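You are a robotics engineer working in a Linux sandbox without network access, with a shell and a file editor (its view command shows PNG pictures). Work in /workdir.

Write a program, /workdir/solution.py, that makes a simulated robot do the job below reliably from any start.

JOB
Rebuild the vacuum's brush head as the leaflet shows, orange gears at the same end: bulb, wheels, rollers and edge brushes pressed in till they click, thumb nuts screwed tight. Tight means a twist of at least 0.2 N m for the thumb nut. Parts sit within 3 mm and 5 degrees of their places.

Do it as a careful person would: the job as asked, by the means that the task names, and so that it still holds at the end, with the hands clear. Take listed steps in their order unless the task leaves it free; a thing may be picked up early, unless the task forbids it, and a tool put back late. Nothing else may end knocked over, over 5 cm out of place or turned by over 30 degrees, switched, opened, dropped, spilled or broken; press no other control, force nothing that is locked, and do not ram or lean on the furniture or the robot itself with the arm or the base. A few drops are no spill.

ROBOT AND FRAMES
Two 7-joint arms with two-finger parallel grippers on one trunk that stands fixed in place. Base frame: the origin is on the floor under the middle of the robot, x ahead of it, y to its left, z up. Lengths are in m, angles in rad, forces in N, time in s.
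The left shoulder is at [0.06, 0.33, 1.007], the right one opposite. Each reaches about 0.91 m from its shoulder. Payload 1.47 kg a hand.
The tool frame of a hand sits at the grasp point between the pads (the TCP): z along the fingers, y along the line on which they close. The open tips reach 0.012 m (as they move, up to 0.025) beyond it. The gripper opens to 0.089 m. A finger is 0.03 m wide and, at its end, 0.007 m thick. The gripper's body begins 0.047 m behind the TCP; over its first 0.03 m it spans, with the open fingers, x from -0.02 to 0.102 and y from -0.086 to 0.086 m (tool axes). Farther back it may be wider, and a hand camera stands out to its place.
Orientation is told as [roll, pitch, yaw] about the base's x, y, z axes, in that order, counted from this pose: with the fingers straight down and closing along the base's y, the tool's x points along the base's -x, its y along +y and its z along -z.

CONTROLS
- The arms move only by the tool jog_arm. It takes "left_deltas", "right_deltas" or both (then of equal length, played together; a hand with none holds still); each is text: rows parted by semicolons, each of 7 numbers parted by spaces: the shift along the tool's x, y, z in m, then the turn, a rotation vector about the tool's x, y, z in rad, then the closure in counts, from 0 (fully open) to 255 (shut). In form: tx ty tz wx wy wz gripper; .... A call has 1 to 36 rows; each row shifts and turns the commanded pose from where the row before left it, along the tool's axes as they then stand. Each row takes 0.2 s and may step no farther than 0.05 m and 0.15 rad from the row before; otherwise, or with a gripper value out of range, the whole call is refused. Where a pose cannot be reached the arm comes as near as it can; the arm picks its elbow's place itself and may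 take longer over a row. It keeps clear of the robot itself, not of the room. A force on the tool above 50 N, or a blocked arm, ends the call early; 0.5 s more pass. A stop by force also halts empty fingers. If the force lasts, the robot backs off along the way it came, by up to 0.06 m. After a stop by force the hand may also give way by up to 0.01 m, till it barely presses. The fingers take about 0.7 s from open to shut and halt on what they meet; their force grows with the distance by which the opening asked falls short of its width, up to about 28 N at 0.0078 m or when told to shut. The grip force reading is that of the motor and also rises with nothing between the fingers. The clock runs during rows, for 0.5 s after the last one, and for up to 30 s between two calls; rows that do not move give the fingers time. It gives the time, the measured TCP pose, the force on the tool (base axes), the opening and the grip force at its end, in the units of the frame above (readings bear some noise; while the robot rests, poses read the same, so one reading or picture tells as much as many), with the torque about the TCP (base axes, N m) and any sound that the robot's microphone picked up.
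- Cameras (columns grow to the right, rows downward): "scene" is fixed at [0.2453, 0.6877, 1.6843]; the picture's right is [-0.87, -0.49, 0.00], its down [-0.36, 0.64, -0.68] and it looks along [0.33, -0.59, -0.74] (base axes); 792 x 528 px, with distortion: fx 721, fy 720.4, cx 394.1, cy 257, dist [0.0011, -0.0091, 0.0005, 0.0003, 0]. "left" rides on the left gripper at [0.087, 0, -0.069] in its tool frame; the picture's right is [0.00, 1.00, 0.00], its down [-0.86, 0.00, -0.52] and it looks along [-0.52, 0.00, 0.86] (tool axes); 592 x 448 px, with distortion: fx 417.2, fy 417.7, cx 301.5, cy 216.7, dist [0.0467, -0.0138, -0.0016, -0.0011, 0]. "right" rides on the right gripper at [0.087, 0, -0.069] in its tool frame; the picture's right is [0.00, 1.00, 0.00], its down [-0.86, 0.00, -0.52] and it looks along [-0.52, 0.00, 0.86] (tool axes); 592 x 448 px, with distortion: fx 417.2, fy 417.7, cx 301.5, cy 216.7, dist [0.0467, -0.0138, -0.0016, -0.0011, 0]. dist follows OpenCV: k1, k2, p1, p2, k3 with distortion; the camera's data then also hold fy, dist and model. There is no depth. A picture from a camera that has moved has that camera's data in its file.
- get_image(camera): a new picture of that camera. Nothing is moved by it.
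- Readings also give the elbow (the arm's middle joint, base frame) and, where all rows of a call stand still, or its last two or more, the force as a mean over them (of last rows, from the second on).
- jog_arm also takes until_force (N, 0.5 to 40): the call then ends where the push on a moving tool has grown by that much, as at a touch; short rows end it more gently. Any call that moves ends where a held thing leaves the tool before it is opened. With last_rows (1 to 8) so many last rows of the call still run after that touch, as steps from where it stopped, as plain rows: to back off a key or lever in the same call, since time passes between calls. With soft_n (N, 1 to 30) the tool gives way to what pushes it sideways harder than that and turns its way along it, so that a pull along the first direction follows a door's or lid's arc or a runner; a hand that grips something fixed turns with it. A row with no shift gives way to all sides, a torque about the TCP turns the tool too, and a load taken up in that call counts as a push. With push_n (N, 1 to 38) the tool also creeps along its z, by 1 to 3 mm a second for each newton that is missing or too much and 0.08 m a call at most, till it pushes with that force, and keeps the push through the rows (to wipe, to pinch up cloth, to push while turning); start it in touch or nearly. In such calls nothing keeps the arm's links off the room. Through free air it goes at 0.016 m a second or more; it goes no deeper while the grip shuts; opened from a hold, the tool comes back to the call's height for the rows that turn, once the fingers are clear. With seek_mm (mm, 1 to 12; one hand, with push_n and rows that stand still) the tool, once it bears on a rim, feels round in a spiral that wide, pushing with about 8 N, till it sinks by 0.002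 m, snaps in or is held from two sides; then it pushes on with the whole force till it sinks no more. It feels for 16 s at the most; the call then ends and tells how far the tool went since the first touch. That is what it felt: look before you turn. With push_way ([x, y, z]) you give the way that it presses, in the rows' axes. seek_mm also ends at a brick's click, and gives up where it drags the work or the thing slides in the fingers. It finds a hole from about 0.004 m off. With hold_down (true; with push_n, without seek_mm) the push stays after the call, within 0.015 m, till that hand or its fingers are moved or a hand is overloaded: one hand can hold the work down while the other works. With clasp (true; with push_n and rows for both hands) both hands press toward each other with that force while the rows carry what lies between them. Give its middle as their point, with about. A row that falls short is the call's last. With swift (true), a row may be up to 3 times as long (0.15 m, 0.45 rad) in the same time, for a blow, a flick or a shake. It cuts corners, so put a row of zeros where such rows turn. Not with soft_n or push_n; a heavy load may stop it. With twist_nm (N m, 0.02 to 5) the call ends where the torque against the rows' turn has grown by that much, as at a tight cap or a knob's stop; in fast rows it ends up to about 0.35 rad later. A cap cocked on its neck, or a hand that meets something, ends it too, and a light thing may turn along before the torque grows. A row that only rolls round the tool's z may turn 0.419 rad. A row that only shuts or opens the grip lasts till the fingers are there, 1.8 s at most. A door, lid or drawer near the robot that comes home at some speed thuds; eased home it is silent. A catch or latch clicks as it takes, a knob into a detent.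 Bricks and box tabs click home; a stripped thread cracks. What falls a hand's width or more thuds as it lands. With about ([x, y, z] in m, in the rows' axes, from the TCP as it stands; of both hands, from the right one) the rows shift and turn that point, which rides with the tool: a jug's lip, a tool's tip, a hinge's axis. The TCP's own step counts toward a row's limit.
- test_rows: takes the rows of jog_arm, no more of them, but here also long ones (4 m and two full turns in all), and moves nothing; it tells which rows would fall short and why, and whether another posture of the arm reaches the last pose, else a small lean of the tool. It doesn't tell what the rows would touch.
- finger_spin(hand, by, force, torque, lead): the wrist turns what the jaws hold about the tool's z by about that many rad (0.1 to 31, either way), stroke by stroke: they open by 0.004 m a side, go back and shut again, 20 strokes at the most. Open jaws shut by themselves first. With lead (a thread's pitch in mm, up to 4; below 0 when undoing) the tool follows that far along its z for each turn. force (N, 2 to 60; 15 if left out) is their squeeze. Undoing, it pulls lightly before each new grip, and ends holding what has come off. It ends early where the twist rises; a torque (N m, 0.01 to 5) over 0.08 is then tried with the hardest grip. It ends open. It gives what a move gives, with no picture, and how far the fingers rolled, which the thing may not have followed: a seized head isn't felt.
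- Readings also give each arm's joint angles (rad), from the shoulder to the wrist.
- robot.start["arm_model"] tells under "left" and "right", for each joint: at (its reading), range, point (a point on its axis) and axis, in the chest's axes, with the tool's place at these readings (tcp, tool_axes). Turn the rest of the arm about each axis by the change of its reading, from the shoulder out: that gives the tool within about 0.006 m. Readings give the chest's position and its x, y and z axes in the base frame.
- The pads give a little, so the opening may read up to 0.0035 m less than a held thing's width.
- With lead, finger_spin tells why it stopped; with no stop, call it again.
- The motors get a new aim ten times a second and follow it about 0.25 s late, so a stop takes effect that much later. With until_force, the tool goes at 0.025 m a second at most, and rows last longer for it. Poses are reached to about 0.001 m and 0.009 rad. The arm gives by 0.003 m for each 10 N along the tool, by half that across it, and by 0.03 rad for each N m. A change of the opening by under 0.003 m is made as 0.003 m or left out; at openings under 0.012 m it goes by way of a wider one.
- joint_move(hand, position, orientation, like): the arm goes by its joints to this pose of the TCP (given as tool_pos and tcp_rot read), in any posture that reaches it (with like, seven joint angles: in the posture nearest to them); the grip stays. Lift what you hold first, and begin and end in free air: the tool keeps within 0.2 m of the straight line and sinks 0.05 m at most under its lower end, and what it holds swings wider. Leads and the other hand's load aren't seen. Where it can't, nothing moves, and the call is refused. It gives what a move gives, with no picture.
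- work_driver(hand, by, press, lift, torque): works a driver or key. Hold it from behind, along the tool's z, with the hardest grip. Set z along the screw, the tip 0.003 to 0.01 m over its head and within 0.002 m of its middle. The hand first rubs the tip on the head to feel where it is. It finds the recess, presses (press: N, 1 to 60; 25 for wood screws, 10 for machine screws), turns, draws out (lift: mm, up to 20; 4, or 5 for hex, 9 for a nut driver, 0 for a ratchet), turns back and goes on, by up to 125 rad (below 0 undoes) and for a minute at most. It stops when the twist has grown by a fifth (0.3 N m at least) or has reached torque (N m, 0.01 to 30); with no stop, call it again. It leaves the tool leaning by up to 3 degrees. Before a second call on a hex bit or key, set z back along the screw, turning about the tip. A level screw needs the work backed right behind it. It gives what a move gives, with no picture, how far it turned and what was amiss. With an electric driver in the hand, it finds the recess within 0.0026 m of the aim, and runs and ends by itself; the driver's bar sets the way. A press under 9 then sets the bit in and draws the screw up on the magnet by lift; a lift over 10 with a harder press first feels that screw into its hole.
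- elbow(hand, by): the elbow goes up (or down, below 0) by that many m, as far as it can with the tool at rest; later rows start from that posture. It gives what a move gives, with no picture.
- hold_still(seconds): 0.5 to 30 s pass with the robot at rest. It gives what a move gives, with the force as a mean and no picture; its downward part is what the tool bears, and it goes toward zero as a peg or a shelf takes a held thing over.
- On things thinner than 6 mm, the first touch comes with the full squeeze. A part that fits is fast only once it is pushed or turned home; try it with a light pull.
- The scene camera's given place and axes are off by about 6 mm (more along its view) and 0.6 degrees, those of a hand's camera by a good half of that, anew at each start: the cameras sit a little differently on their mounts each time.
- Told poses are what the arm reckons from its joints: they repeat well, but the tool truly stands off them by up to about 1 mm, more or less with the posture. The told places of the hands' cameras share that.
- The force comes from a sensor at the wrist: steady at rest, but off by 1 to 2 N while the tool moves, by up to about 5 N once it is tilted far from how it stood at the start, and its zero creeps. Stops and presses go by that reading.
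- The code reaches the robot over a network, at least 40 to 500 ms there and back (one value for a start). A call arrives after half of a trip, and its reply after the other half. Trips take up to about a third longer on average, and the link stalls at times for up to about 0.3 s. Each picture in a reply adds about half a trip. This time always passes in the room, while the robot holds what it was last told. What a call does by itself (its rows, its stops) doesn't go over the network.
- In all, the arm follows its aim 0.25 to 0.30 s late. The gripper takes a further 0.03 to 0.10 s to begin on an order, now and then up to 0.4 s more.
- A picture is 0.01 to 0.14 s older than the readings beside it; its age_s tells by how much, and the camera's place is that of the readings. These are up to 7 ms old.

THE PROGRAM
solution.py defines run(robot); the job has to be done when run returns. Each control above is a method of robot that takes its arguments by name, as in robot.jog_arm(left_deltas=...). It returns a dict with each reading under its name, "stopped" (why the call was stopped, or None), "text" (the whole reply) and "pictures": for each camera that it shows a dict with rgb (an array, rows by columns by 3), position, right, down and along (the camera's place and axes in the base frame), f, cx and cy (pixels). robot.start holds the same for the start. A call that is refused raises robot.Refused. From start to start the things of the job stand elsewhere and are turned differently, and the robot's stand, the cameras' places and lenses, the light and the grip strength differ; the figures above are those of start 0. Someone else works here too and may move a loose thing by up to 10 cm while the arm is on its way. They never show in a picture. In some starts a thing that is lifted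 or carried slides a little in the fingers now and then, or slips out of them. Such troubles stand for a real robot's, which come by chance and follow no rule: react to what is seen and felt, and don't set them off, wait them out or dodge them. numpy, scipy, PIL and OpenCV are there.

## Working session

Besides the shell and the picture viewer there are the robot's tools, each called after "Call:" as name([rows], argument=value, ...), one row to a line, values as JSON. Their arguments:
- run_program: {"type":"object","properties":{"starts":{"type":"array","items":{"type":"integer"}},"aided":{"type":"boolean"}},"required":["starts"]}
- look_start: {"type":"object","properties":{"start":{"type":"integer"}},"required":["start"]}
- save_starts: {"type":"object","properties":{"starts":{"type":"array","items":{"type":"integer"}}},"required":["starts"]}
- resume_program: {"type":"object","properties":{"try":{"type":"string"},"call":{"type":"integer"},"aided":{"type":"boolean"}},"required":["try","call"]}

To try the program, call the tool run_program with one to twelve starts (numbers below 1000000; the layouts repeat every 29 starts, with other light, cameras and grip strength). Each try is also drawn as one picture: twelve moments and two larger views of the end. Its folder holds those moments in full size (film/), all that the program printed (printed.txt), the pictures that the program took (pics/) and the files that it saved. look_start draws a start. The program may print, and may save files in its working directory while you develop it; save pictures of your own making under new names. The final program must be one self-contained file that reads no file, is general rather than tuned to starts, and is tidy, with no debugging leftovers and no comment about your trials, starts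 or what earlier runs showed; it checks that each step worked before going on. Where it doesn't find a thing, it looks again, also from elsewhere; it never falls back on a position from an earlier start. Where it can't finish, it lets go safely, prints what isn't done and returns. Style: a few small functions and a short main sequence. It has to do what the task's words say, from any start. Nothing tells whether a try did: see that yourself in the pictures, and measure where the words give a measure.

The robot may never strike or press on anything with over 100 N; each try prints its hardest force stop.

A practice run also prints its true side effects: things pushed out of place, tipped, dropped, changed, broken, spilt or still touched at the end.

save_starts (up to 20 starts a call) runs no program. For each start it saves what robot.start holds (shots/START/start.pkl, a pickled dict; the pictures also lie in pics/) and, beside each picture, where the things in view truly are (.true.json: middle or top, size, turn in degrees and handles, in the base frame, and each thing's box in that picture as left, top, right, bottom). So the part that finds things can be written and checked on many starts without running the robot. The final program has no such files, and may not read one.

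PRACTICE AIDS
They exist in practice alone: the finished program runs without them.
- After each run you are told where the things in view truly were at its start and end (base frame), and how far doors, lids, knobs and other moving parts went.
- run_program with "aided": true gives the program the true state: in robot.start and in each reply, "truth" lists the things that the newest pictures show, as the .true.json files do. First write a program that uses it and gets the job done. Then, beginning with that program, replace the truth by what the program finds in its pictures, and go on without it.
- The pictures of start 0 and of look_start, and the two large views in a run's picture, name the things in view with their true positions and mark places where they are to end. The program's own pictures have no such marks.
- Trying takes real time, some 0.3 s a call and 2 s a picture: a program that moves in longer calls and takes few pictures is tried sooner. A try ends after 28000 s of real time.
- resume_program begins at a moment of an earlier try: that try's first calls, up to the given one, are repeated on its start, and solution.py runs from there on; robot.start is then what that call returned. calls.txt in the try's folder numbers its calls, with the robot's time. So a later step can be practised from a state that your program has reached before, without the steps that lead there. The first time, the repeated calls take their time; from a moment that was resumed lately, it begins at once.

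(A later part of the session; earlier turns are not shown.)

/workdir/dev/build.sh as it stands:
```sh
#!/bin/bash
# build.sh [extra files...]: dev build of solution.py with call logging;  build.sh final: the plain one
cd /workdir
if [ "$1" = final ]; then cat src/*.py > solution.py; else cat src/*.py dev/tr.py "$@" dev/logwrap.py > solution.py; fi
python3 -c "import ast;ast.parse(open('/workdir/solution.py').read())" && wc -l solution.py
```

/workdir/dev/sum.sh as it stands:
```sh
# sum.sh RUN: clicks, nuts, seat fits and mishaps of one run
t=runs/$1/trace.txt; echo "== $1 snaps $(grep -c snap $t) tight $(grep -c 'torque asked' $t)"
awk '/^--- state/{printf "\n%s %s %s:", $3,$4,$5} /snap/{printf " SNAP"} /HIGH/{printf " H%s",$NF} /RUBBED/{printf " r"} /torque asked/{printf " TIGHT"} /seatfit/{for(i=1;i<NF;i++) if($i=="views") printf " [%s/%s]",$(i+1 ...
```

```bash
cd /workdir; cat /tmp/dry.py | head -60; cat /tmp/nom.py; cat dev/mc.py | head -80
```

```text
# dry run of install() on a kinematic stub, to catch plain errors
exec(open('/tmp/p4.py').read().split("if __name__=='__main__' and")[0])
class Stub:
    class Refused(Exception): pass
    def __init__(s,b,part,pic): s.b,s.part,s.pic=b,part,pic;s.P={a.side:a.home for a in b.arms};s.w={'left':.089,'right':.089};s.heard=''
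    def reply(s,**k):
        r=dict(stopped=None,t=0,**k)
        for h,P in s.P.items():
            r.update({h+'_tool_pos':P[:3,3],h+'_tcp_rot':Rotation.from_matrix((P@DOWN)[:3,:3]).as_euler('xyz'),h+'_gripper_width':s.w[h],h+'_joint angles':[0]*7,h+'_wrist_force':[0,0,10]})
        return r
    def jog_arm(s,**k):
        h='left' if 'left_deltas' in k else 'right';rows=k[h+'_deltas'].split(';');assert len(rows)<=36
        for row in rows:
            v=np.array(row.split(),float);assert np.linalg.norm(v[:3])<=.05 and np.linalg.norm(v[3:6])<=.15,v;s.P[h]=s.P[h]@shift(*v[:3])@turn(*v[3:6])
        s.w[h]=max(.089*(1-v[6]/255),WIDTH[0] if v[6]==255 else 0)
        print('   jog',h,len(rows),show(s.P[h])[:3]-[0,0,750],lean(s.P[h]),v[6],{a:b for a,b in k.items() if 'deltas' not in a and a!='push_way'})
        return s.reply(heard='snap' if k.get('push_n',0)>20 else '')
    def joint_move(s,hand,position,orientation,like):
        s.P[hand]=shift(*position)@turn(*Rotation.from_euler('xyz',orientation).as_rotvec())@DOWN;print('   JOINT',hand,np.round(position,3),np.round(like,2));return s.reply()
    def get_image(s,camera): print('   pic',camera);return dict(pictures={camera:s.pic})
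    def finger_spin(s,**k): return {**s.reply(),'stopped':'torque asked','fingers rolled':30}
WIDTH=[0];_th=take_hold
def take_hold(part,plan): WIDTH[0]=plan.grip.width*MM;print('TAKE',tell(b,part,plan));return _th(part,plan)
Bench.follow=lambda *a:True;Bench.confirm=lambda *a,**k:True;Bench.spot=lambda *a:True
def _hunt(s,p): print('HUNT');s.known.append(p);p.put(max(p.pose@p.alike,key=lambda q:q[2,2]-abs(q[2,1])),s.floor_at(p)[0])
Bench.hunt=_hunt
Bench.try_pose=lambda s,v,p,pose:(0.5,pose)
_ci=Bench.close_in
Bench.close_in=lambda s,v,p,pose,c:(_ci(s,v,p,pose,c),pose)[1]
for c in map(int,sys.argv[1:]):
    b,part=case(c);C=_RUNS[D[c]['run']][0];pic=list(unpack(C[D[c]['pics'][0]][2])['pictures'].values())[0];pic['rgb']=pic['rgb']*0+100
    r=Stub(b,part,pic)
    for a in b.arms: a.robot=r;a.note(r.reply());a.aim=a.pose
    print('=====',c,part.name);print('RESULT',install(b,part))
import sys;sys.argv=sys.argv[:1]
exec(open('/workdir/dev/mc.py').read().split("if __name__")[0])
def tell(b,part,p): return '%s %s %s %s %d>%d %s yaw %d'%('SEAT' if p.site is part.seat else 'other',p.arm.side[0],'XYZ'[p.grip.axis],p.grip[2:4],lean(p.source.pose@p.grasp),lean(p.site.pose@p.placed@p.grasp),np.round(p.openings,3),np.degrees(yaw_of(p.source.pose@p.grasp)))
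for r in RUNS[:2]+[('024_start304',33)]:
    b=bench_at(*r)
    for part in b.parts:
        arrange(b,part);p=next_move(b,part);print(r[0],part.name,tell(b,part,p));part.put(part.seat.pose,part.seat.base);part.loose=False
# Monte-Carlo of the planner on fallen parts:  mc.py "k,k,.." seed0 seed1
exec(open('/workdir/dev/off.py').read())
from scipy.spatial import ConvexHull
RUNS=[('024_start297',33),('026_start302',33),('024_start315',33),('026_start309',33)]
def lean(P): return round(np.degrees(np.linalg.norm(lean_of(P))))
def tell(b,part,p):
    kind='SEAT' if p.site is part.seat else 'AIR' if in_air(p.site) else ('STAND' if p.site.pose[2,2]>.9 else 'LAY')+str(np.round(p.site.pose[:2,3],2))
    return '%s %s %s%s %d>%d'%(kind,p.arm.side[0],'XYZ'[p.grip.axis],str(tuple(p.grip[2:])).replace(' ',''),lean(p.source.pose@p.grasp),lean(p.site.pose@p.placed@p.grasp))
def topple(part,R):
    S=part.shape.skin; com=np.array([-.002,0,0]) if part.name=='motor' else np.zeros(3)
    n=R[2,:3].copy()
    for size in np.geomspace(.06,.001,12):
        for _ in range(60):
            u=unit(np.cross(n,[.3,.5,.81]));v=np.cross(n,u);c=unit(np.array([n+size*(np.cos(a)*u+np.sin(a)*v) for a in np.arange(16)*np.pi/8]+[n]))
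            h=(-(S-com)@c.T).max(0);i=h.argmin()
            if h[i]>h[-1]-2e-6: break
            n=c[i]
    w=R[:3,:3]@n;ax=np.cross(w,[0,0,1.]);return turn(*unit(ax)*np.arctan2(np.linalg.norm(ax),w[2]))@attitude_of(R)
def rest(b,part,xy,R):
    part.put(shift(*xy,TABLE)@R,b.table);fl,h=b.floor_at(part)
    part.put(raised(part.pose,fl.pose[2,3]+h-part.points[:,2].min()),fl)
    part.put(max(part.pose@part.alike,key=lambda q:q[2,2]-abs(q[2,1])),fl);part.loose=False
def slide(b,thing,goal,via=None):
    if not (apart(thing.pose,goal)<[.009,.09]).all(): thing.put(goal,b.table)
Bench.hunt=lambda s,p:(s.known.append(p),p.put(p.pose,s.floor_at(p)[0]))
def case(k,seed):
    rng=np.random.default_rng(seed*100+k);b=bench_at(*RUNS[seed%4]);part=b.parts[k]
    for q in b.parts[:k]: q.put(q.seat.pose,q.seat.base);q.loose=False
    arrange(b,part);a,z=part.pose[:2,3],part.seat.pose[:2,3];part.plan=None
    b.known.remove(part)
    while True:
        xy=a+(z-a)*rng.uniform(-.1,1.1).clip(0,1) if False else a+(z-a)*np.clip(rng.uniform(-.2,1.2),0,1)+rng.normal(0,.035,2)
        R=np.eye(4);R[:3,:3]=Rotation.random(random_state=rng.integers(1<<30)).as_matrix()
        if k==10: R=at(yaw=-90+rng.normal(0,20))
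        R=topple(part,R);rest(b,part,xy,R)
        if np.ptp(part.points[:,2])<.08 and xy[0]>b.edge+.005 and gap(part.shape,raised(part.pose,.0006),b.known)>0: break
    b.known.append(part);return b,part
def fake_tease(b,part):
    class A:
        def __init__(s,a): s.a=a;s.side=a.side;s.pose=np.eye(4);s.way=np.zeros(3)
        def __getattr__(s,n): return getattr(s.a,n)
        def travel(s,p,**k): s.pose=s.aim=p
        def move(s,*p,**k): s.pose=s.aim=p[-1] if p else s.pose
        def rise(s,*a,**k): pass
        def push(s,n,*p,**k): P.append((s.pose,p[-1]))
        def park(s): pass
    P=[];arms=b.arms;b.arms=tuple(map(A,arms));tease_out(b,part);b.arms=arms
    for s,e in P:
        start=part.pose;d=steps(e@inv(s))[5]
        for f in np.linspace(0,1,11)[1:]:
            q=nudge(start,f*np.r_[(e-s)[:3,3],0,0,d])
            if gap(part.shape,raised(q,.0006),b.known)<0: break
            part.put(q,b.table)
    b.hunt(part);return 'TEASE%s'%np.round((part.pose-start)[:2,3]*1e3) if P else 'NOTEASE'
def chain(b,part,n=6):
    out=[]
    for _ in range(n):
        t0=time.time();arrange(b,part)
        if gap(part.shape,raised(part.pose,.002),b.others(part))<-.0005: out.append('HIT')
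        p=next_move(b,part);T=' %.0fs'%(time.time()-t0)
        if not p: out.append(fake_tease(b,part)+T);continue
        out.append(tell(b,part,p)+T)
        if in_air(p.site): out.append(tell(b,part,relay(b,part,p)));return True,out
        if p.site is part.seat: return True,out
        pose=p.site.pose@p.placed;part.plan=p;rest(b,part,pose[:2,3],topple(part,pose))
    return False,out
def where(b,part): return '%s e%.2f %s up%s'%(getattr(part.base,'name','table'),b.edge,np.round(part.local[:2,3]*1e3).astype(int),np.round(part.pose[2,:3],1))
if __name__=='__main__':
    for k in map(int,sys.argv[1].split(',')):
        for seed in range(int(sys.argv[2]),int(sys.argv[3])):
            b,part=case(k,seed);w=where(b,part);ok,out=chain(b,part)
            print('ok  ' if ok else 'DEAD',k,seed,part.name[:6],w,'|',' | '.join(out),flush=True)
```

```bash
cd /workdir; export OMP_NUM_THREADS=1; (timeout 200 python3 /tmp/dry.py 1 3 2>&1 | grep -v "jog\|pic\|JOINT" | tail -20) & (timeout 280 python3 dev/mc.py "16,15,13,6" 0 6 2>&1 | cut -c1-220) ; wait
```

```text
===== 1 thumb nut
TAKE SEAT r Y(26, -4.5, (0, 0, 0), 0) lean 0>0 open 16
RESULT True
===== 3 front roller
TAKE SEAT r Y(16.4, -7, (0, 0, 0), 0) lean 47>0 open 16
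RESULT True
ok   16 0 edge b sole tray e0.48 [-103  -58] up[-1.  0.  0.] | TEASE[24.  0.] 1s | STAND[ 0.68 -0.36] r Y(0,(0,0,3),0) 10>65 1s | SEAT r Y(1,(0,0,0),0) 0>0 0s
ok   16 1 edge b sole tray e0.53 [  49 -127] up[-0. -0.  1.] | SEAT r Y(1,(0,0,0),0) 0>0 0s
ok   16 2 edge b sole plate e0.48 [83 38] up[ 1.  0. -0.] | STAND[ 0.57 -0.32] r Y(1,(0,0,0),0) 30>45 2s | SEAT r Y(1,(0,0,0),0) 0>0 0s
ok   16 3 edge b sole tray e0.53 [ -98 -117] up[1. 0. 0.] | STAND[ 0.62 -0.33] r Y(1,(0,0,0),0) 30>45 3s | SEAT r Y(1,(0,0,0),0) 0>0 0s
ok   16 4 edge b sole tray e0.48 [ 131 -111] up[-1.  0.  0.] | STAND[ 0.57 -0.37] r Y(1,(0,0,0),0) 30>45 2s | SEAT r Y(1,(0,0,0),0) 0>0 0s
ok   16 5 edge b sole tray e0.53 [  86 -112] up[ 1. -0. -0.] | STAND[ 0.62 -0.34] r Y(1,(0,0,0),0) 20>55 1s | SEAT r Y(1,(0,0,0),0) 0>0 0s
ok   15 0 squeeg sole plate e0.48 [123  18] up[0. 1. 0.] | LAY[ 0.53 -0.14] r Z(-0.9,(42,0,0),0) 0>0 7s | AIR r Z(-0.9,(42,0,0),0) 0>90 0s | SEAT l Y(1.5,(0,0,0),0) 0>0
ok   15 1 squeeg sole tray e0.53 [ 33 -20] up[0. 0. 1.] | SEAT r Y(1.5,(0,0,0),0) 1>0 0s
ok   15 2 squeeg sole plate e0.48 [115 -65] up[-0.   0.3  0.9] | SEAT r Y(1.5,(0,0,0),0) 20>0 0s
ok   15 3 squeeg sole plate e0.53 [51 24] up[-0.  1.  0.] | LAY[0.58 0.16] r Z(-0.9,(42,0,0),0) 0>0 16s | AIR l Z(-0.9,(42,0,0),0) 0>90 0s | SEAT r Y(1.5,(0,0,0),0) 0>0
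ok   15 4 squeeg sole tray e0.48 [ -6 -44] up[-0.  1.  0.] | LAY[ 0.53 -0.14] r Z(-0.9,(42,0,0),0) 0>0 11s | AIR r Z(-0.9,(42,0,0),0) 0>90 0s | SEAT l Y(1.5,(0,0,0),0) 0>0
ok   15 5 squeeg sole tray e0.53 [ 8 11] up[-0. -1.  0.] | LAY[0.6  0.18] r Z(-0.9,(42,0,0),0) 10>10 13s | AIR l Z(-0.9,(42,0,0),0) 0>90 0s | SEAT r Y(1.5,(0,0,0),0) 0>0
ok   13 0 front  sole plate e0.48 [107 -91] up[-0.  0.  1.] | SEAT r Y(-7,(0,0,0),0) 2>0 0s
ok   13 1 front  sole tray e0.53 [-135  -23] up[-0.   0.1  1. ] | SEAT r Y(-2,(0,0,0),0) 16>0 1s
ok   13 2 front  sole tray e0.48 [-121 -135] up[-0.   0.1  1. ] | SEAT r Y(-2,(0,0,0),0) 4>0 0s
ok   13 3 front  sole tray e0.53 [ 122 -109] up[ 0. -0.  1.] | SEAT r Y(-7,(0,0,0),0) 1>0 0s
ok   13 4 front  sole tray e0.48 [ 72 -96] up[-0.   0.1  1. ] | STAND[ 0.57 -0.37] r Y(-7,(0,0,0),8) 19>10 10s | SEAT r Y(-7,(0,0,0),0) 0>0 0s
ok   13 5 front  sole tray e0.53 [-19 -93] up[0. 0. 1.] | STAND[ 0.62 -0.35] r X(2.8,(0,0,0),0) 21>0 10s | SEAT r Y(-7,(0,0,0),0) 1>0 0s
ok   6 0 lens table e0.48 [544  68] up[-0.   0.1  1. ] | SEAT l Y(3,(0,0,0),0) 5>0 0s
ok   6 1 lens table e0.53 [651 239] up[ 0. -1.  0.] | AIR l Z(-0.5,(40,0,0),0) 0>90 0s | SEAT r Y(3,(0,0,0),0) 0>0
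ok   6 2 lens shell e0.48 [ 39 -81] up[-0.   0.2  1. ] | AIR r Y(0,(35,0,0),0) 32>30 4s | SEAT l Y(3,(0,0,0),0) 10>10
ok   6 3 lens shell e0.53 [  2 -34] up[-0.  1.  0.] | AIR l Z(-0.5,(40,0,0),0) 0>90 1s | SEAT r Y(3,(0,0,0),0) 0>0
ok   6 4 lens shell e0.48 [-61 -42] up[0. 1. 0.] | AIR l Z(-0.5,(40,0,0),0) 0>90 0s | SEAT r Y(3,(0,0,0),0) 0>0
ok   6 5 lens shell e0.53 [  2 -27] up[-0.  1.  0.] | TEASE[ 0. 24.] 1s | AIR l Z(-0.5,(40,0,0),0) 0>90 0s | SEAT r Y(3,(0,0,0),0) 0>0
```

```bash
cd /workdir; cp -r src /tmp/src_029; dev/build.sh; cat dev/logwrap.py | head -60; free -m
```

```text
1935 solution.py


# ---- development only: log every call
import pickle as _pk, time as _tm, builtins as _bi
_tf = []; GUARD = 8400
def trace(*a):
    if not _tf: _tf.append(open('trace.txt', 'w'))
    _bi.print(*a, file=_tf[0], flush=True)
def print(*a):
    trace(*a); _bi.print(*a)
class _Log:
    def __init__(s, r):
        s._r = r; s.start = r.start; s.Refused = r.Refused; s._n = 0; s._f = open('log.pkl', 'wb'); s._t = _tm.time()
        _pk.dump(('start', {}, s._pack(r.start)), s._f)
    def _pack(s, r):
        r = dict(r); P = {}
        for k, p in (r.get('pictures') or {}).items():
            P[k] = {**p, 'rgb': cv2.imencode('.png', p['rgb'])[1]}
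        r['pictures'] = P
        return r
    def __getattr__(s, name):
        def call(**k):
            if _tm.time() - s._t > GUARD: _bi.print('DEV GUARD'); raise SystemExit
            if s.__dict__.get('_last') == 'get_image': snap(s._n)
            s._last = name; r = getattr(s._r, name)(**k); s._n += 1
            _pk.dump((name, k, s._pack(r)), s._f); s._f.flush()
            if s._f.tell() > 3e7: s._f = open('log%05d.pkl' % s._n, 'wb')
            h = k.get('hand') or k.get('camera') or ('left' if 'left_deltas' in k else 'right')
            if name == 'get_image': _TRUTH[0] = r.get('truth'); trace('  #%d pic %s  real %.0f' % (s._n, h, _tm.time() - s._t)); return r
            ex = [(a, b) for a, b in r.items() if not a.startswith(('left_', 'right_', 'chest', 'text', 'truth', 'stopped', 'pictures', 'arm_model')) and a != 't' and 'allow' not in a]
            g = lambda n: r.get(h + '_' + n)
            if g('tool_pos') is None: trace('  #%d %s' % (s._n, name), r.get('text')); return r
            trace('  #%d t%.0f %s %s' % (s._n, r['t'], name[:5], h[0].upper()), {a: b for a, b in k.items() if 'deltas' not in a and a not in ('hand', 'position', 'orientation', 'like', 'push_way')} or '',
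                  np.round(np.array(g('tool_pos')) * 1e3 - [0, 0, 750], 1).tolist(), np.round(np.degrees(g('tcp_rot')), 1).tolist(), 'F', g('wrist_force'), 'T', g('ft_torque'), 'w%.1f' % (g('gripper_width') * 1e3), 'f%.0f' % g('finger_force'),
                  'q3 %.2f' % g('joint angles')[2] if abs(g('joint angles')[2]) > 0.4 else '', (r['stopped'] or '').replace('the force on the tool changed by as much as was asked','FORCE').replace('stopped in ','')[:70], ex or '')
            return r
        return call
_run = run
def run(robot):
    _START[0] = robot.start; _run(_Log(robot))
               total        used        free      shared  buff/cache   available
Mem:            3984         367        3457          13         390        3616
Swap:              0           0           0
```

Call:
run_program(starts=[427,429,430,432,433,434,435,436,437,438], aided=false)

```text
start 427: the program ran to its end; ended at 1747 s after 594 calls; force stops 0; side effects: none; picture: runs/029_start427/film.png
truly, at the start (base frame, m): brush head shell middle [0.699, 0.109, 0.78], turned -85.0 degrees; brush roll middle [0.71, 0.501, 0.778], turned 1.0 degrees; brush motor middle [0.841, 0.37, 0.772], turned -89.0 degrees; idler gear middle [0.647, 0.438, 0.773], turned -89.0 degrees; circuit board middle [0.723, 0.344, 0.773], turned -89.0 degrees; headlamp lens middle [0.774, 0.37, 0.774], turned -89.0 degrees; sole plate middle [0.75, -0.239, 0.771], turned -93.0 degrees; squeegee strip middle [0.62, -0.232, 0.764], turned -93.0 degrees; bearing block middle [0.657, 0.378, 0.774], turned -89.0 degrees; bearing block middle [0.658, 0.323, 0.774], turned -89.0 degrees; headlamp bulb middle [0.711, 0.434, 0.77], turned -89.0 degrees; rear wheel middle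 [0.587, 0.412, 0.779], turned -89.0 degrees; front roller middle [0.619, -0.127, 0.766], turned -93.0 degrees; edge brush middle [0.568, -0.134, 0.763], turned -3.0 degrees; thumb nut middle [0.555, -0.18, 0.76], turned 14.0 degrees; rear wheel middle [0.588, 0.337, 0.779], turned -89.0 degrees
truly, at the end (base frame, m): brush head shell middle [0.611, 0.104, 0.78], turned -89.0 degrees; headlamp lens middle [0.522, 0.103, 0.774], turned 91.0 degrees; sole plate middle [0.611, 0.104, 0.803], turned -90.0 degrees; rear wheel middle [0.676, 0.22, 0.793], turned -88.0 degrees; edge brush middle [0.578, 0.23, 0.808], turned -90.0 degrees; thumb nut middle [0.683, 0.155, 0.805], turned -167.0 degrees; brush head sole tray middle [0.692, -0.237, 0.759], turned -93.0 degrees; brush head drive tray middle [0.71, 0.412, 0.767], turned -89.0 degrees
The brush head is rebuilt.

start 429: the program ran to its end; ended at 1765 s after 646 calls; force stops 0; side effects: none; picture: runs/029_start429/film.png
truly, at the start (base frame, m): brush head shell middle [0.703, 0.011, 0.78], turned -23.0 degrees; brush roll middle [0.689, 0.415, 0.778], turned 0.0 degrees; brush motor middle [0.817, 0.282, 0.772], turned -90.0 degrees; idler gear middle [0.624, 0.352, 0.773], turned -90.0 degrees; circuit board middle [0.699, 0.257, 0.773], turned -90.0 degrees; headlamp lens middle [0.751, 0.283, 0.774], turned -90.0 degrees; sole plate middle [0.756, -0.318, 0.771], turned -87.0 degrees; squeegee strip middle [0.626, -0.324, 0.764], turned -87.0 degrees; bearing block middle [0.634, 0.292, 0.774], turned -90.0 degrees; bearing block middle [0.634, 0.237, 0.774], turned -90.0 degrees; headlamp bulb middle [0.689, 0.347, 0.77], turned -90.0 degrees; rear wheel middle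 [0.564, 0.327, 0.779], turned -90.0 degrees; front roller middle [0.614, -0.22, 0.766], turned -87.0 degrees; edge brush middle [0.564, -0.232, 0.763], turned 3.0 degrees; thumb nut middle [0.572, -0.297, 0.76], turned -87.0 degrees; rear wheel middle [0.564, 0.252, 0.779], turned -90.0 degrees
truly, at the end (base frame, m): brush head shell middle [0.612, 0.021, 0.78], turned -90.0 degrees; brush roll middle [0.579, 0.021, 0.789], turned -90.0 degrees; headlamp lens middle [0.523, 0.021, 0.774], turned 90.0 degrees; sole plate middle [0.612, 0.022, 0.803], turned -90.0 degrees; squeegee strip middle [0.615, 0.022, 0.809], turned 90.0 degrees; rear wheel middle [0.678, 0.137, 0.793], turned -89.0 degrees; front roller middle [0.537, 0.097, 0.808], turned -90.0 degrees; thumb nut middle [0.685, -0.028, 0.805], turned 41.0 degrees; rear wheel middle [0.679, -0.093, 0.793], turned 91.0 degrees; front roller middle [0.538, -0.053, 0.808], turned -90.0 degrees; edge brush middle [0.579, 0.148, 0.808], turned 91.0 degrees; thumb nut middle [0.684, 0.072, 0.805], turned 146.0 degrees; brush head sole tray middle [0.699, -0.319, 0.759], turned -88.0 degrees; brush head drive tray middle [0.689, 0.328, 0.767], turned -89.0 degrees
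The brush head is rebuilt.

start 430: the program ran to its end; ended at 838 s after 367 calls; force stops 0; side effects: none; picture: runs/029_start430/film.png
truly, at the start (base frame, m): brush head shell middle [0.703, -0.079, 0.78], turned -90.0 degrees; brush roll middle [0.725, 0.312, 0.778], turned 4.0 degrees; brush motor middle [0.862, 0.187, 0.772], turned -86.0 degrees; idler gear middle [0.665, 0.246, 0.773], turned -86.0 degrees; circuit board middle [0.746, 0.156, 0.773], turned -86.0 degrees; headlamp lens middle [0.796, 0.184, 0.774], turned -86.0 degrees; sole plate middle [0.814, -0.424, 0.771], turned -88.0 degrees; squeegee strip middle [0.684, -0.429, 0.764], turned -88.0 degrees; bearing block middle [0.679, 0.186, 0.774], turned -86.0 degrees; bearing block middle [0.682, 0.131, 0.774], turned -86.0 degrees; headlamp bulb middle [0.73, 0.245, 0.77], turned -86.0 degrees; rear wheel middle [0.607, 0.217, 0.779], turned -86.0 degrees; front roller middle [0.672, -0.324, 0.766], turned -88.0 degrees; edge brush middle [0.622, -0.336, 0.763], turned 2.0 degrees; thumb nut middle [0.63, -0.401, 0.76], turned -88.0 degrees; rear wheel middle [0.612, 0.142, 0.779], turned -86.0 degrees
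truly, at the end (base frame, m): brush head shell middle [0.698, -0.072, 0.78], turned -91.0 degrees; brush roll middle [0.63, 0.436, 0.778], turned 0.0 degrees; brush motor middle [0.723, -0.134, 0.776], turned -92.0 degrees; circuit board middle [0.729, -0.022, 0.773], turned -91.0 degrees; headlamp lens middle [0.572, 0.077, 0.751], turned 67.0 degrees; sole plate middle [0.735, -0.424, 0.771], turned -90.0 degrees; bearing block middle [0.667, 0.048, 0.774], turned 89.0 degrees; headlamp bulb middle [0.629, -0.071, 0.77], turned -109.0 degrees; rear wheel middle [0.505, 0.349, 0.779], turned -90.0 degrees; edge brush middle [0.547, -0.329, 0.763], turned 2.0 degrees; rear wheel middle [0.506, 0.274, 0.779], turned -90.0 degrees; brush head drive tray middle [0.63, 0.349, 0.767], turned -90.0 degrees; brush head sole tray middle [0.677, -0.424, 0.759], turned -90.0 degrees
Mishap: the lens slipped out of the fingers.
Mishap: the fingers did not get hold of the lens.
Mishap: the fingers did not get hold of the lens.
Mishap: the fingers did not get hold of the lens.
Mishap: the fingers did not get hold of the lens.
Mishap: the fingers did not get hold of the lens.
DEV FAIL lens Trouble('the lens could not be fitted')
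Stopped: the lens could not be fitted.
Not done: make the lens fast in its seat, make the brush roll fast in its seat, make the rear wheel fast in its seat, make the rear wheel fast in its seat, make the sole plate fast in its seat, make the thumb nut fast in its seat, make the thumb nut fast in its seat, make the front roller fast in its seat, make the front roller fast in its seat, make the squeegee fast in its seat, make the edge brush fast in its seat, make the edge brush fast in its seat, put the trays back.

start 432: the program ran to its end; ended at 1868 s after 611 calls; force stops 0; side effects: none; picture: runs/029_start432/film.png
truly, at the start (base frame, m): brush head shell middle [0.696, 0.02, 0.78], turned -162.0 degrees; brush roll middle [0.683, 0.413, 0.778], turned 8.0 degrees; brush motor middle [0.828, 0.298, 0.772], turned -82.0 degrees; idler gear middle [0.628, 0.343, 0.773], turned -82.0 degrees; circuit board middle [0.714, 0.258, 0.773], turned -82.0 degrees; headlamp lens middle [0.762, 0.29, 0.774], turned -82.0 degrees; sole plate middle [0.756, -0.322, 0.771], turned -87.0 degrees; squeegee strip middle [0.626, -0.33, 0.764], turned -87.0 degrees; bearing block middle [0.645, 0.285, 0.774], turned -82.0 degrees; bearing block middle [0.652, 0.23, 0.774], turned -82.0 degrees; headlamp bulb middle [0.692, 0.346, 0.77], turned -82.0 degrees; rear wheel middle [0.571, 0.31, 0.779], turned -82.0 degrees; front roller middle [0.613, -0.225, 0.766], turned -87.0 degrees; edge brush middle [0.563, -0.238, 0.763], turned 3.0 degrees; thumb nut middle [0.572, -0.303, 0.76], turned -87.0 degrees; rear wheel middle [0.581, 0.236, 0.779], turned -82.0 degrees
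truly, at the end (base frame, m): brush head shell middle [0.614, 0.009, 0.78], turned -89.0 degrees; brush roll middle [0.581, 0.009, 0.789], turned -89.0 degrees; idler gear middle [0.615, -0.093, 0.778], turned 91.0 degrees; sole plate middle [0.614, 0.01, 0.803], turned -90.0 degrees; squeegee strip middle [0.617, 0.01, 0.809], turned 91.0 degrees; rear wheel middle [0.679, 0.125, 0.793], turned -89.0 degrees; front roller middle [0.538, 0.084, 0.808], turned -90.0 degrees; edge brush middle [0.582, -0.117, 0.808], turned 90.0 degrees; thumb nut middle [0.686, 0.06, 0.805], turned 152.0 degrees; rear wheel middle [0.683, -0.105, 0.793], turned 91.0 degrees; front roller middle [0.54, -0.066, 0.808], turned -90.0 degrees; edge brush middle [0.58, 0.135, 0.808], turned 90.0 degrees; thumb nut middle [0.688, -0.04, 0.805], turned 13.0 degrees; brush head sole tray middle [0.695, -0.324, 0.759], turned -87.0 degrees; brush head drive tray middle [0.696, 0.324, 0.767], turned -82.0 degrees
The brush head is rebuilt.

start 433: the program ran to its end; ended at 2338 s after 741 calls; force stops 0; side effects: none; picture: runs/029_start433/film.png
truly, at the start (base frame, m): brush head shell middle [0.723, -0.099, 0.78], turned -84.0 degrees; brush roll middle [0.727, 0.314, 0.778], turned 7.0 degrees; brush motor middle [0.872, 0.198, 0.772], turned -83.0 degrees; idler gear middle [0.671, 0.244, 0.773], turned -83.0 degrees; circuit board middle [0.758, 0.159, 0.773], turned -83.0 degrees; headlamp lens middle [0.806, 0.191, 0.774], turned -83.0 degrees; sole plate middle [0.798, -0.43, 0.771], turned -90.0 degrees; squeegee strip middle [0.668, -0.43, 0.764], turned -90.0 degrees; bearing block middle [0.689, 0.185, 0.774], turned -83.0 degrees; bearing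 block middle [0.696, 0.131, 0.774], turned -83.0 degrees; headlamp bulb middle [0.736, 0.247, 0.77], turned -83.0 degrees; rear wheel middle [0.615, 0.211, 0.779], turned -83.0 degrees; front roller middle [0.66, -0.325, 0.766], turned -90.0 degrees; edge brush middle [0.596, -0.35, 0.76], turned -118.0 degrees; thumb nut middle [0.637, -0.398, 0.76], turned 24.0 degrees; rear wheel middle [0.625, 0.137, 0.779], turned -83.0 degrees
truly, at the end (base frame, m): brush head shell middle [0.661, -0.095, 0.78], turned -90.0 degrees; brush roll middle [0.629, -0.095, 0.789], turned -90.0 degrees; headlamp lens middle [0.572, -0.095, 0.774], turned 90.0 degrees; sole plate middle [0.662, -0.095, 0.803], turned -90.0 degrees; squeegee strip middle [0.664, -0.095, 0.809], turned 90.0 degrees; rear wheel middle [0.728, 0.02, 0.793], turned -90.0 degrees; front roller middle [0.586, -0.02, 0.808], turned -90.0 degrees; edge brush middle [0.629, -0.221, 0.808], turned -89.0 degrees; thumb nut middle [0.734, -0.145, 0.805], turned -123.0 degrees; rear wheel middle [0.728, -0.21, 0.793], turned 90.0 degrees; front roller middle [0.587, -0.17, 0.808], turned -89.0 degrees; edge brush middle [0.628, 0.031, 0.808], turned 91.0 degrees; thumb nut middle [0.734, -0.045, 0.805], turned 56.0 degrees; brush head sole tray middle [0.741, -0.429, 0.759], turned -89.0 degrees; brush head drive tray middle [0.739, 0.227, 0.767], turned -82.0 degrees
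The brush head is rebuilt.

start 434: the program ran to its end; ended at 1574 s after 600 calls; force stops 0; side effects: none; picture: runs/029_start434/film.png
truly, at the start (base frame, m): brush head shell middle [0.714, 0.075, 0.78], turned 179.0 degrees; brush roll middle [0.734, 0.459, 0.778], turned 2.0 degrees; brush motor middle [0.866, 0.329, 0.772], turned -88.0 degrees; idler gear middle [0.671, 0.394, 0.773], turned -88.0 degrees; circuit board middle [0.748, 0.302, 0.773], turned -88.0 degrees; headlamp lens middle [0.799, 0.328, 0.774], turned -88.0 degrees; sole plate middle [0.798, -0.28, 0.771], turned -90.0 degrees; squeegee strip middle [0.668, -0.28, 0.764], turned -90.0 degrees; bearing block middle [0.682, 0.335, 0.774], turned -88.0 degrees; bearing block middle [0.684, 0.28, 0.774], turned -88.0 degrees; headlamp bulb middle [0.736, 0.391, 0.77], turned -88.0 degrees; rear wheel middle [0.612, 0.368, 0.779], turned -88.0 degrees; front roller middle [0.66, -0.175, 0.766], turned -90.0 degrees; edge brush middle [0.61, -0.185, 0.763], turned 0.0 degrees; thumb nut middle [0.592, -0.247, 0.76], turned -58.0 degrees; rear wheel middle [0.614, 0.293, 0.779], turned -88.0 degrees
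truly, at the end (base frame, m): brush head shell middle [0.662, 0.056, 0.78], turned -90.0 degrees; brush roll middle [0.63, 0.057, 0.789], turned -90.0 degrees; idler gear middle [0.661, -0.046, 0.778], turned 90.0 degrees; sole plate middle [0.661, 0.057, 0.803], turned -90.0 degrees; squeegee strip middle [0.664, 0.058, 0.809], turned 90.0 degrees; rear wheel middle [0.729, 0.171, 0.793], turned -90.0 degrees; front roller middle [0.586, 0.132, 0.808], turned -90.0 degrees; edge brush middle [0.628, -0.069, 0.808], turned 90.0 degrees; thumb nut middle [0.735, 0.106, 0.805], turned 173.0 degrees; rear wheel middle [0.729, -0.059, 0.793], turned 91.0 degrees; front roller middle [0.586, -0.018, 0.808], turned -90.0 degrees; edge brush middle [0.628, 0.183, 0.808], turned -90.0 degrees; thumb nut middle [0.735, 0.006, 0.805], turned -119.0 degrees; brush head sole tray middle [0.736, -0.28, 0.759], turned -89.0 degrees; brush head drive tray middle [0.737, 0.371, 0.767], turned -88.0 degrees
The brush head is rebuilt.

start 435: the program ran to its end; ended at 2007 s after 725 calls; force stops 1, the hardest at 50 N; side effects: none; picture: runs/029_start435/film.png
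truly, at the start (base frame, m): brush head shell middle [0.698, -0.045, 0.78], turned -89.0 degrees; brush roll middle [0.7, 0.337, 0.778], turned 2.0 degrees; brush motor middle [0.833, 0.208, 0.772], turned -88.0 degrees; idler gear middle [0.638, 0.273, 0.773], turned -88.0 degrees; circuit board middle [0.716, 0.18, 0.773], turned -88.0 degrees; headlamp lens middle [0.767, 0.207, 0.774], turned -88.0 degrees; sole plate middle [0.748, -0.38, 0.771], turned -90.0 degrees; squeegee strip middle [0.618, -0.38, 0.764], turned -90.0 degrees; bearing block middle [0.649, 0.213, 0.774], turned -88.0 degrees; bearing block middle [0.651, 0.158, 0.774], turned -88.0 degrees; headlamp bulb middle [0.702, 0.27, 0.77], turned -88.0 degrees; rear wheel middle [0.579, 0.246, 0.779], turned -88.0 degrees; front roller middle [0.61, -0.275, 0.766], turned -90.0 degrees; edge brush middle [0.544, -0.304, 0.76], turned 98.0 degrees; thumb nut middle [0.574, -0.354, 0.76], turned -24.0 degrees; rear wheel middle [0.581, 0.171, 0.779], turned -88.0 degrees
truly, at the end (base frame, m): brush head shell middle [0.611, -0.055, 0.78], turned -89.0 degrees; brush roll middle [0.579, -0.055, 0.789], turned -89.0 degrees; idler gear middle [0.611, -0.158, 0.778], turned 91.0 degrees; headlamp lens middle [0.521, -0.056, 0.774], turned 91.0 degrees; sole plate middle [0.611, -0.054, 0.803], turned -90.0 degrees; squeegee strip middle [0.614, -0.054, 0.809], turned 90.0 degrees; rear wheel middle [0.676, 0.061, 0.793], turned -88.0 degrees; front roller middle [0.536, 0.021, 0.808], turned -90.0 degrees; edge brush middle [0.578, 0.072, 0.808], turned 91.0 degrees; thumb nut middle [0.685, -0.104, 0.805], turned 110.0 degrees; rear wheel middle [0.679, -0.169, 0.793], turned 92.0 degrees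; front roller middle [0.536, -0.129, 0.808], turned -91.0 degrees; edge brush middle [0.579, -0.18, 0.808], turned 90.0 degrees; thumb nut middle [0.683, -0.004, 0.805], turned 104.0 degrees; brush head sole tray middle [0.685, -0.379, 0.759], turned -91.0 degrees; brush head drive tray middle [0.704, 0.247, 0.767], turned -87.0 degrees
The brush head is rebuilt.

start 436: the program ran to its end; ended at 1752 s after 640 calls; force stops 0; side effects: none; picture: runs/029_start436/film.png
truly, at the start (base frame, m): brush head shell middle [0.674, 0.095, 0.78], turned -90.0 degrees; brush roll middle [0.705, 0.498, 0.778], turned -4.0 degrees; brush motor middle [0.823, 0.355, 0.772], turned -94.0 degrees; idler gear middle [0.636, 0.441, 0.773], turned -94.0 degrees; circuit board middle [0.703, 0.341, 0.773], turned -94.0 degrees; headlamp lens middle [0.757, 0.362, 0.774], turned -94.0 degrees; sole plate middle [0.754, -0.224, 0.771], turned -87.0 degrees; squeegee strip middle [0.624, -0.232, 0.764], turned -87.0 degrees; bearing block middle [0.641, 0.381, 0.774], turned -94.0 degrees; bearing block middle [0.636, 0.326, 0.774], turned -94.0 degrees; headlamp bulb middle [0.7, 0.431, 0.77], turned -94.0 degrees; rear wheel middle [0.574, 0.421, 0.779], turned -94.0 degrees; front roller middle [0.61, -0.127, 0.766], turned -87.0 degrees; edge brush middle [0.561, -0.14, 0.763], turned 3.0 degrees; thumb nut middle [0.545, -0.203, 0.76], turned 50.0 degrees; rear wheel middle [0.568, 0.346, 0.779], turned -94.0 degrees
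truly, at the end (base frame, m): brush head shell middle [0.614, 0.102, 0.78], turned -90.0 degrees; brush roll middle [0.582, 0.103, 0.789], turned -90.0 degrees; sole plate middle [0.614, 0.102, 0.803], turned -90.0 degrees; squeegee strip middle [0.617, 0.102, 0.809], turned 90.0 degrees; rear wheel middle [0.681, 0.217, 0.793], turned -91.0 degrees; front roller middle [0.539, 0.178, 0.808], turned -90.0 degrees; edge brush middle [0.582, 0.229, 0.808], turned -91.0 degrees; thumb nut middle [0.687, 0.152, 0.805], turned -85.0 degrees; rear wheel middle [0.681, -0.013, 0.793], turned 90.0 degrees; front roller middle [0.538, 0.028, 0.808], turned -90.0 degrees; edge brush middle [0.58, -0.023, 0.808], turned 89.0 degrees; thumb nut middle [0.687, 0.052, 0.805], turned 1.0 degrees; brush head sole tray middle [0.692, -0.229, 0.759], turned -87.0 degrees; brush head drive tray middle [0.7, 0.412, 0.767], turned -95.0 degrees; spray bottle trigger middle [1.05, -0.549, 0.847], turned to -0.0 degrees (shut 0.0, open 20.0)
truly, parts that move: spray bottle trigger turns from 0 (shut) to 20 (open) degrees: -0 at the start, -0 to -0 on the way, -0 at the end
The brush head is rebuilt.

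start 437: the program ran to its end; ended at 2087 s after 727 calls; force stops 0; side effects: none; picture: runs/029_start437/film.png
truly, at the start (base frame, m): brush head shell middle [0.684, 0.009, 0.78], turned 19.0 degrees; brush roll middle [0.703, 0.388, 0.778], turned 2.0 degrees; brush motor middle [0.837, 0.26, 0.772], turned -88.0 degrees; idler gear middle [0.641, 0.323, 0.773], turned -88.0 degrees; circuit board middle [0.72, 0.231, 0.773], turned -88.0 degrees; headlamp lens middle [0.77, 0.258, 0.774], turned -88.0 degrees; sole plate middle [0.748, -0.33, 0.771], turned -90.0 degrees; squeegee strip middle [0.618, -0.33, 0.764], turned -90.0 degrees; bearing block middle [0.653, 0.264, 0.774], turned -88.0 degrees; bearing block middle [0.655, 0.209, 0.774], turned -88.0 degrees; headlamp bulb middle [0.706, 0.321, 0.77], turned -88.0 degrees; rear wheel middle [0.582, 0.296, 0.779], turned -88.0 degrees; front roller middle [0.61, -0.225, 0.766], turned -90.0 degrees; edge brush middle [0.56, -0.235, 0.763], turned 0.0 degrees; thumb nut middle [0.549, -0.299, 0.76], turned 22.0 degrees; rear wheel middle [0.585, 0.221, 0.779], turned -88.0 degrees
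truly, at the end (base frame, m): brush head shell middle [0.611, -0.002, 0.78], turned -90.0 degrees; brush roll middle [0.579, -0.003, 0.789], turned -89.0 degrees; idler gear middle [0.611, -0.104, 0.778], turned 91.0 degrees; headlamp lens middle [0.522, -0.002, 0.774], turned 90.0 degrees; sole plate middle [0.612, -0.003, 0.803], turned -90.0 degrees; squeegee strip middle [0.615, -0.002, 0.809], turned 90.0 degrees; rear wheel middle [0.677, 0.114, 0.793], turned -90.0 degrees; front roller middle [0.536, 0.072, 0.808], turned -90.0 degrees; edge brush middle [0.58, -0.129, 0.808], turned 90.0 degrees; thumb nut middle [0.684, -0.051, 0.805], turned 153.0 degrees; rear wheel middle [0.679, -0.116, 0.793], turned 91.0 degrees; front roller middle [0.537, -0.078, 0.808], turned -91.0 degrees; edge brush middle [0.578, 0.123, 0.808], turned 90.0 degrees; thumb nut middle [0.683, 0.049, 0.805], turned 93.0 degrees; brush head sole tray middle [0.686, -0.33, 0.759], turned -90.0 degrees; brush head drive tray middle [0.707, 0.299, 0.767], turned -88.0 degrees
Mishap: the sole plate slipped out of the fingers.
The brush head is rebuilt.

start 438: the program ran to its end; ended at 1754 s after 616 calls; force stops 0; side effects: none; picture: runs/029_start438/film.png
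truly, at the start (base frame, m): brush head shell middle [0.741, 0.116, 0.78], turned -6.0 degrees; brush roll middle [0.751, 0.518, 0.778], turned 0.0 degrees; brush motor middle [0.879, 0.385, 0.772], turned -90.0 degrees; idler gear middle [0.686, 0.455, 0.773], turned -90.0 degrees; circuit board middle [0.761, 0.36, 0.773], turned -90.0 degrees; headlamp lens middle [0.813, 0.385, 0.774], turned -90.0 degrees; sole plate middle [0.798, -0.23, 0.771], turned -90.0 degrees; squeegee strip middle [0.668, -0.23, 0.764], turned -90.0 degrees; bearing block middle [0.696, 0.395, 0.774], turned -90.0 degrees; bearing block middle [0.696, 0.34, 0.774], turned -90.0 degrees; headlamp bulb middle [0.751, 0.45, 0.77], turned -90.0 degrees; rear wheel middle [0.626, 0.43, 0.779], turned -90.0 degrees; front roller middle [0.66, -0.125, 0.766], turned -90.0 degrees; edge brush middle [0.627, -0.136, 0.76], turned 159.0 degrees; thumb nut middle [0.615, -0.2, 0.76], turned -90.0 degrees; rear wheel middle [0.626, 0.355, 0.779], turned -90.0 degrees
truly, at the end (base frame, m): brush head shell middle [0.662, 0.11, 0.78], turned -89.0 degrees; brush roll middle [0.629, 0.109, 0.789], turned -89.0 degrees; headlamp lens middle [0.572, 0.109, 0.774], turned 91.0 degrees; sole plate middle [0.661, 0.112, 0.803], turned -90.0 degrees; squeegee strip middle [0.664, 0.112, 0.809], turned 90.0 degrees; rear wheel middle [0.726, 0.226, 0.793], turned -89.0 degrees; front roller middle [0.586, 0.187, 0.808], turned -89.0 degrees; edge brush middle [0.628, 0.238, 0.808], turned -89.0 degrees; thumb nut middle [0.734, 0.161, 0.805], turned 139.0 degrees; brush head sole tray middle [0.734, -0.231, 0.759], turned -89.0 degrees; brush head drive tray middle [0.749, 0.428, 0.767], turned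 -89.0 degrees
The brush head is rebuilt.
```

```bash
cd /workdir; for r in runs/029_*; do echo == $r; bash dev/sum.sh $(basename $r) 2>&1 | cut -c1-260 | tail -12; done
```

```text
== runs/029_start427
247 brush roll: H-0.9 [0.68/0.5] [0.58/2.0]
267 rear wheel: H1.1 [0.50/1.4] [0.42/2.5] SNAP
305 rear wheel: H0.5 [0.53/0.9] [0.53/0.9] SNAP
330 sole plate: H14.2 r H0.9 [0.62/1.3] [0.62/1.3]
365 thumb nut: H5.8 TIGHT
382 thumb nut: H7.8 TIGHT
399 front roller: H11.9 r H11.8 r H0.1 [0.58/1.2] [0.58/1.2] SNAP
441 front roller: H1.4 [0.54/1.1] [0.53/1.2] SNAP
468 squeegee : H8.2 r H0.2 [0.56/0.9] [0.49/2.1]
491 edge brush: H4.9 r H1.9 [0.53/0.5] [0.75/5.6] SNAP
521 edge brush: H7.9 r H7.8 r H3.3 r H3.0 [0.62/0.8] [0.68/1.4] SNAP
557 trays :
== runs/029_start429
272 brush roll: H-0.2 [0.53/3.4] [0.52/3.1]
292 rear wheel: H0.4 [0.51/1.1] [0.56/2.0] SNAP
329 rear wheel: SNAP H1.0
343 sole plate: H14.7 r H13.8 r H1.2 [0.62/1.1] [0.62/1.1]
381 thumb nut: H8.5 r H4.7 TIGHT
401 thumb nut: H4.4 TIGHT
418 front roller: H0.7 [0.38/1.2] [0.58/1.8] SNAP
456 front roller: H1.5 [0.52/1.8] [0.50/1.7] SNAP
481 squeegee : H8.1 r H0.0 [0.57/0.6] [0.57/0.9]
504 edge brush: H7.8 r H2.8 [0.73/1.0] [0.57/4.7] SNAP
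532 edge brush: spare H0.7 hunt H2.2 [0.56/0.9] [0.67/5.8] SNAP
610 trays :
== runs/029_start430
== 029_start430 snaps 1 tight 0

33 circuit board: H-0.4 [0.45/0.4] [0.45/2.7]
88 bulb : H1.1 [0.77/0.5] [0.78/0.7] SNAP
117 idler gear: H-1.1 [0.60/1.4] [0.60/1.4]
137 bearing block: H0.5 [0.56/0.6] [0.56/0.8]
157 bearing block: H-0.3 [0.59/0.7] [0.59/0.7]
177 motor : H0.2 [0.51/1.4] [0.51/1.8]
197 lens : H12.4 r H12.7 r H12.5 r H12.1 H12.1 MISHAP hunt hunt spare MISHAP hunt spare MISHAP hunt spare MISHAP hunt spare MISHAP hunt spare MISHAP
== runs/029_start432
233 brush roll: H0.3 [0.64/2.9] [0.63/2.8]
253 rear wheel: H-1.9 [0.51/1.6] [0.49/2.0] SNAP
290 rear wheel: H0.5 [0.43/1.1] [0.54/3.1] SNAP
317 sole plate: H1.4 [0.61/0.8] [0.61/1.2]
349 thumb nut: H4.6 TIGHT
366 thumb nut: H8.3 TIGHT
383 front roller: H0.0 [0.56/1.2] [0.56/1.6] SNAP
420 front roller: H12.9 r H1.8 [0.54/1.0] [0.58/0.8] SNAP
448 squeegee : H-0.2 [0.59/0.5] [0.60/0.5]
468 edge brush: H4.0 r H1.7 [0.77/0.7] [0.52/5.2] SNAP
498 edge brush: spare H-0.7 hunt H2.8 [0.73/0.7] [0.74/1.8] SNAP
575 trays :
== runs/029_start433
333 brush roll: H-1.6 [0.74/1.6] [0.73/1.6]
353 rear wheel: H1.2 [0.49/0.8] [0.49/0.8] SNAP
391 rear wheel: H0.4 [0.58/0.8] [0.58/0.8] SNAP
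418 sole plate: H1.3 [0.66/1.0] [0.66/1.0]
450 thumb nut: H7.0 TIGHT
467 thumb nut: spare H0.1 H7.4 TIGHT
498 front roller: H-0.1 [0.59/1.3] [0.59/1.3] SNAP
535 front roller: H0.3 [0.51/1.2] [0.58/1.3] SNAP
560 squeegee : H7.6 r H-0.0 [0.58/0.3] [0.52/0.8]
583 edge brush: spare H-0.2 hunt spare H0.6 H7.7 r H3.2 r H3.2 r H3.3 [0.80/0.9] [0.71/3.4] SNAP
661 edge brush: spare H1.5 H2.1 [0.74/1.2] [0.68/2.7] SNAP
702 trays :
== runs/029_start434
249 brush roll: H-0.5 [0.67/1.4] [0.67/1.4]
269 rear wheel: H2.4 [0.51/0.4] [0.51/0.4] SNAP
305 rear wheel: H0.5 [0.57/0.5] [0.57/0.5] SNAP
331 sole plate: H14.2 r H0.6 [0.64/0.9] [0.64/1.1]
366 thumb nut: H9.0 r H5.5 TIGHT
386 thumb nut: spare H1.4 H9.0 r H5.7 TIGHT
420 front roller: H0.7 [0.61/1.3] [0.61/1.3] SNAP
458 front roller: H0.0 [0.54/1.0] [0.57/1.0] SNAP
485 squeegee : H7.5 r H-0.2 [0.58/1.3] [0.59/1.2]
508 edge brush: H1.0 [0.68/1.1] [0.72/3.8] SNAP
534 edge brush: H4.8 r H1.9 [0.73/0.2] [0.72/1.4] SNAP
563 trays :
== runs/029_start435
264 brush roll: H-0.1 [0.72/1.2] [0.53/2.2]
284 rear wheel: H-0.7 [0.44/0.9] [0.43/1.4] SNAP
322 rear wheel: H0.0 [0.48/1.2] [0.48/2.4] SNAP
347 sole plate: H1.4 [0.60/1.5] [0.61/1.7]
379 thumb nut: H5.4 TIGHT
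396 thumb nut: H8.7 r H4.8 TIGHT
416 front roller: H-0.2 [0.55/1.4] [0.60/1.4] SNAP
454 front roller: H0.8 [0.43/1.3] [0.56/1.9] SNAP
481 squeegee : H0.3 [0.54/1.1] [0.49/2.8]
501 edge brush: H3.8 r H1.9 [0.62/1.0] [0.66/4.4] SNAP
530 edge brush: spare H-0.3 hunt hunt spare H-0.2 hunt H8.9 r H3.8 r H3.7 r H3.4 [0.70/2.7] [0.73/1.8] SNAP
689 trays :
== runs/029_start436
252 brush roll: H-0.4 [0.62/0.9] [0.58/0.9]
272 rear wheel: H-0.1 [0.55/0.7] [0.55/0.7] SNAP
311 rear wheel: H0.3 [0.57/0.6] [0.57/0.6] SNAP
338 sole plate: H14.1 r H0.8 [0.64/0.9] [0.64/0.9]
373 thumb nut: H5.7 TIGHT
390 thumb nut: spare H0.1 H9.2 r H5.2 TIGHT
424 front roller: H0.3 [0.54/1.2] [0.55/2.0] SNAP
461 front roller: H-0.2 [0.57/0.8] [0.57/0.9] SNAP
488 squeegee : H0.0 [0.58/0.8] [0.58/0.8]
508 edge brush: spare H0.4 H2.2 [0.77/0.7] [0.73/2.7] SNAP
550 edge brush: H10.3 r H5.3 r H5.5 r H5.3 H5.7 H7.8 r H7.7 r H2.9 [0.62/0.9] [0.52/4.2] SNAP
603 trays :
== runs/029_start437
253 brush roll: H0.3 [0.64/1.4] [0.67/2.3]
273 rear wheel: H-0.5 [0.45/1.6] [0.45/2.5] SNAP
309 rear wheel: H0.2 [0.59/1.0] [0.61/1.7] SNAP
334 sole plate: H19.1 r MISHAP hunt H1.4 [0.63/0.3] [0.63/0.3]
397 thumb nut: H11.1 r H7.1 TIGHT
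419 thumb nut: spare H1.4 H5.0 TIGHT
450 front roller: H14.6 r H3.0 SNAP r H3.3
481 front roller: H3.2 r H3.2 r H3.0 r H2.9 [0.57/1.0] [0.59/1.3] SNAP
515 squeegee : H5.9 r H5.6 r H5.5 r H5.6 H4.3 H1.3 [0.56/0.8] [0.52/1.9]
556 edge brush: H5.0 r H3.0 [0.76/0.7] [0.65/3.9] SNAP
585 edge brush: spare H1.9 hunt H8.7 r H8.6 r H8.4 r H7.5 H1.2 H6.5 r H6.5 r H6.3 r H2.6 [0.74/0.8] [0.73/2.5] SNAP
691 trays :
== runs/029_start438
246 brush roll: H-0.4 [0.65/1.0] [0.65/0.9]
266 rear wheel: H1.2 [0.43/0.4] [0.44/0.4] SNAP
302 rear wheel: H-0.3 [0.58/1.1] [0.58/1.1] SNAP
328 sole plate: H13.0 r H0.9 [0.64/1.2] [0.65/1.1]
363 thumb nut: H8.5 TIGHT
380 thumb nut: H5.8 TIGHT
397 front roller: H0.9 [0.56/1.2] [0.57/1.2] SNAP
435 front roller: H0.1 [0.59/0.8] [0.57/0.7] SNAP
460 squeegee : H8.1 r H1.1 [0.60/0.5] [0.63/1.4]
483 edge brush: spare H-0.5 H2.2 [0.62/0.4] [0.71/3.5] SNAP
526 edge brush: spare H2.3 H2.2 [0.74/0.5] [0.72/1.2] SNAP
567 trays :
```

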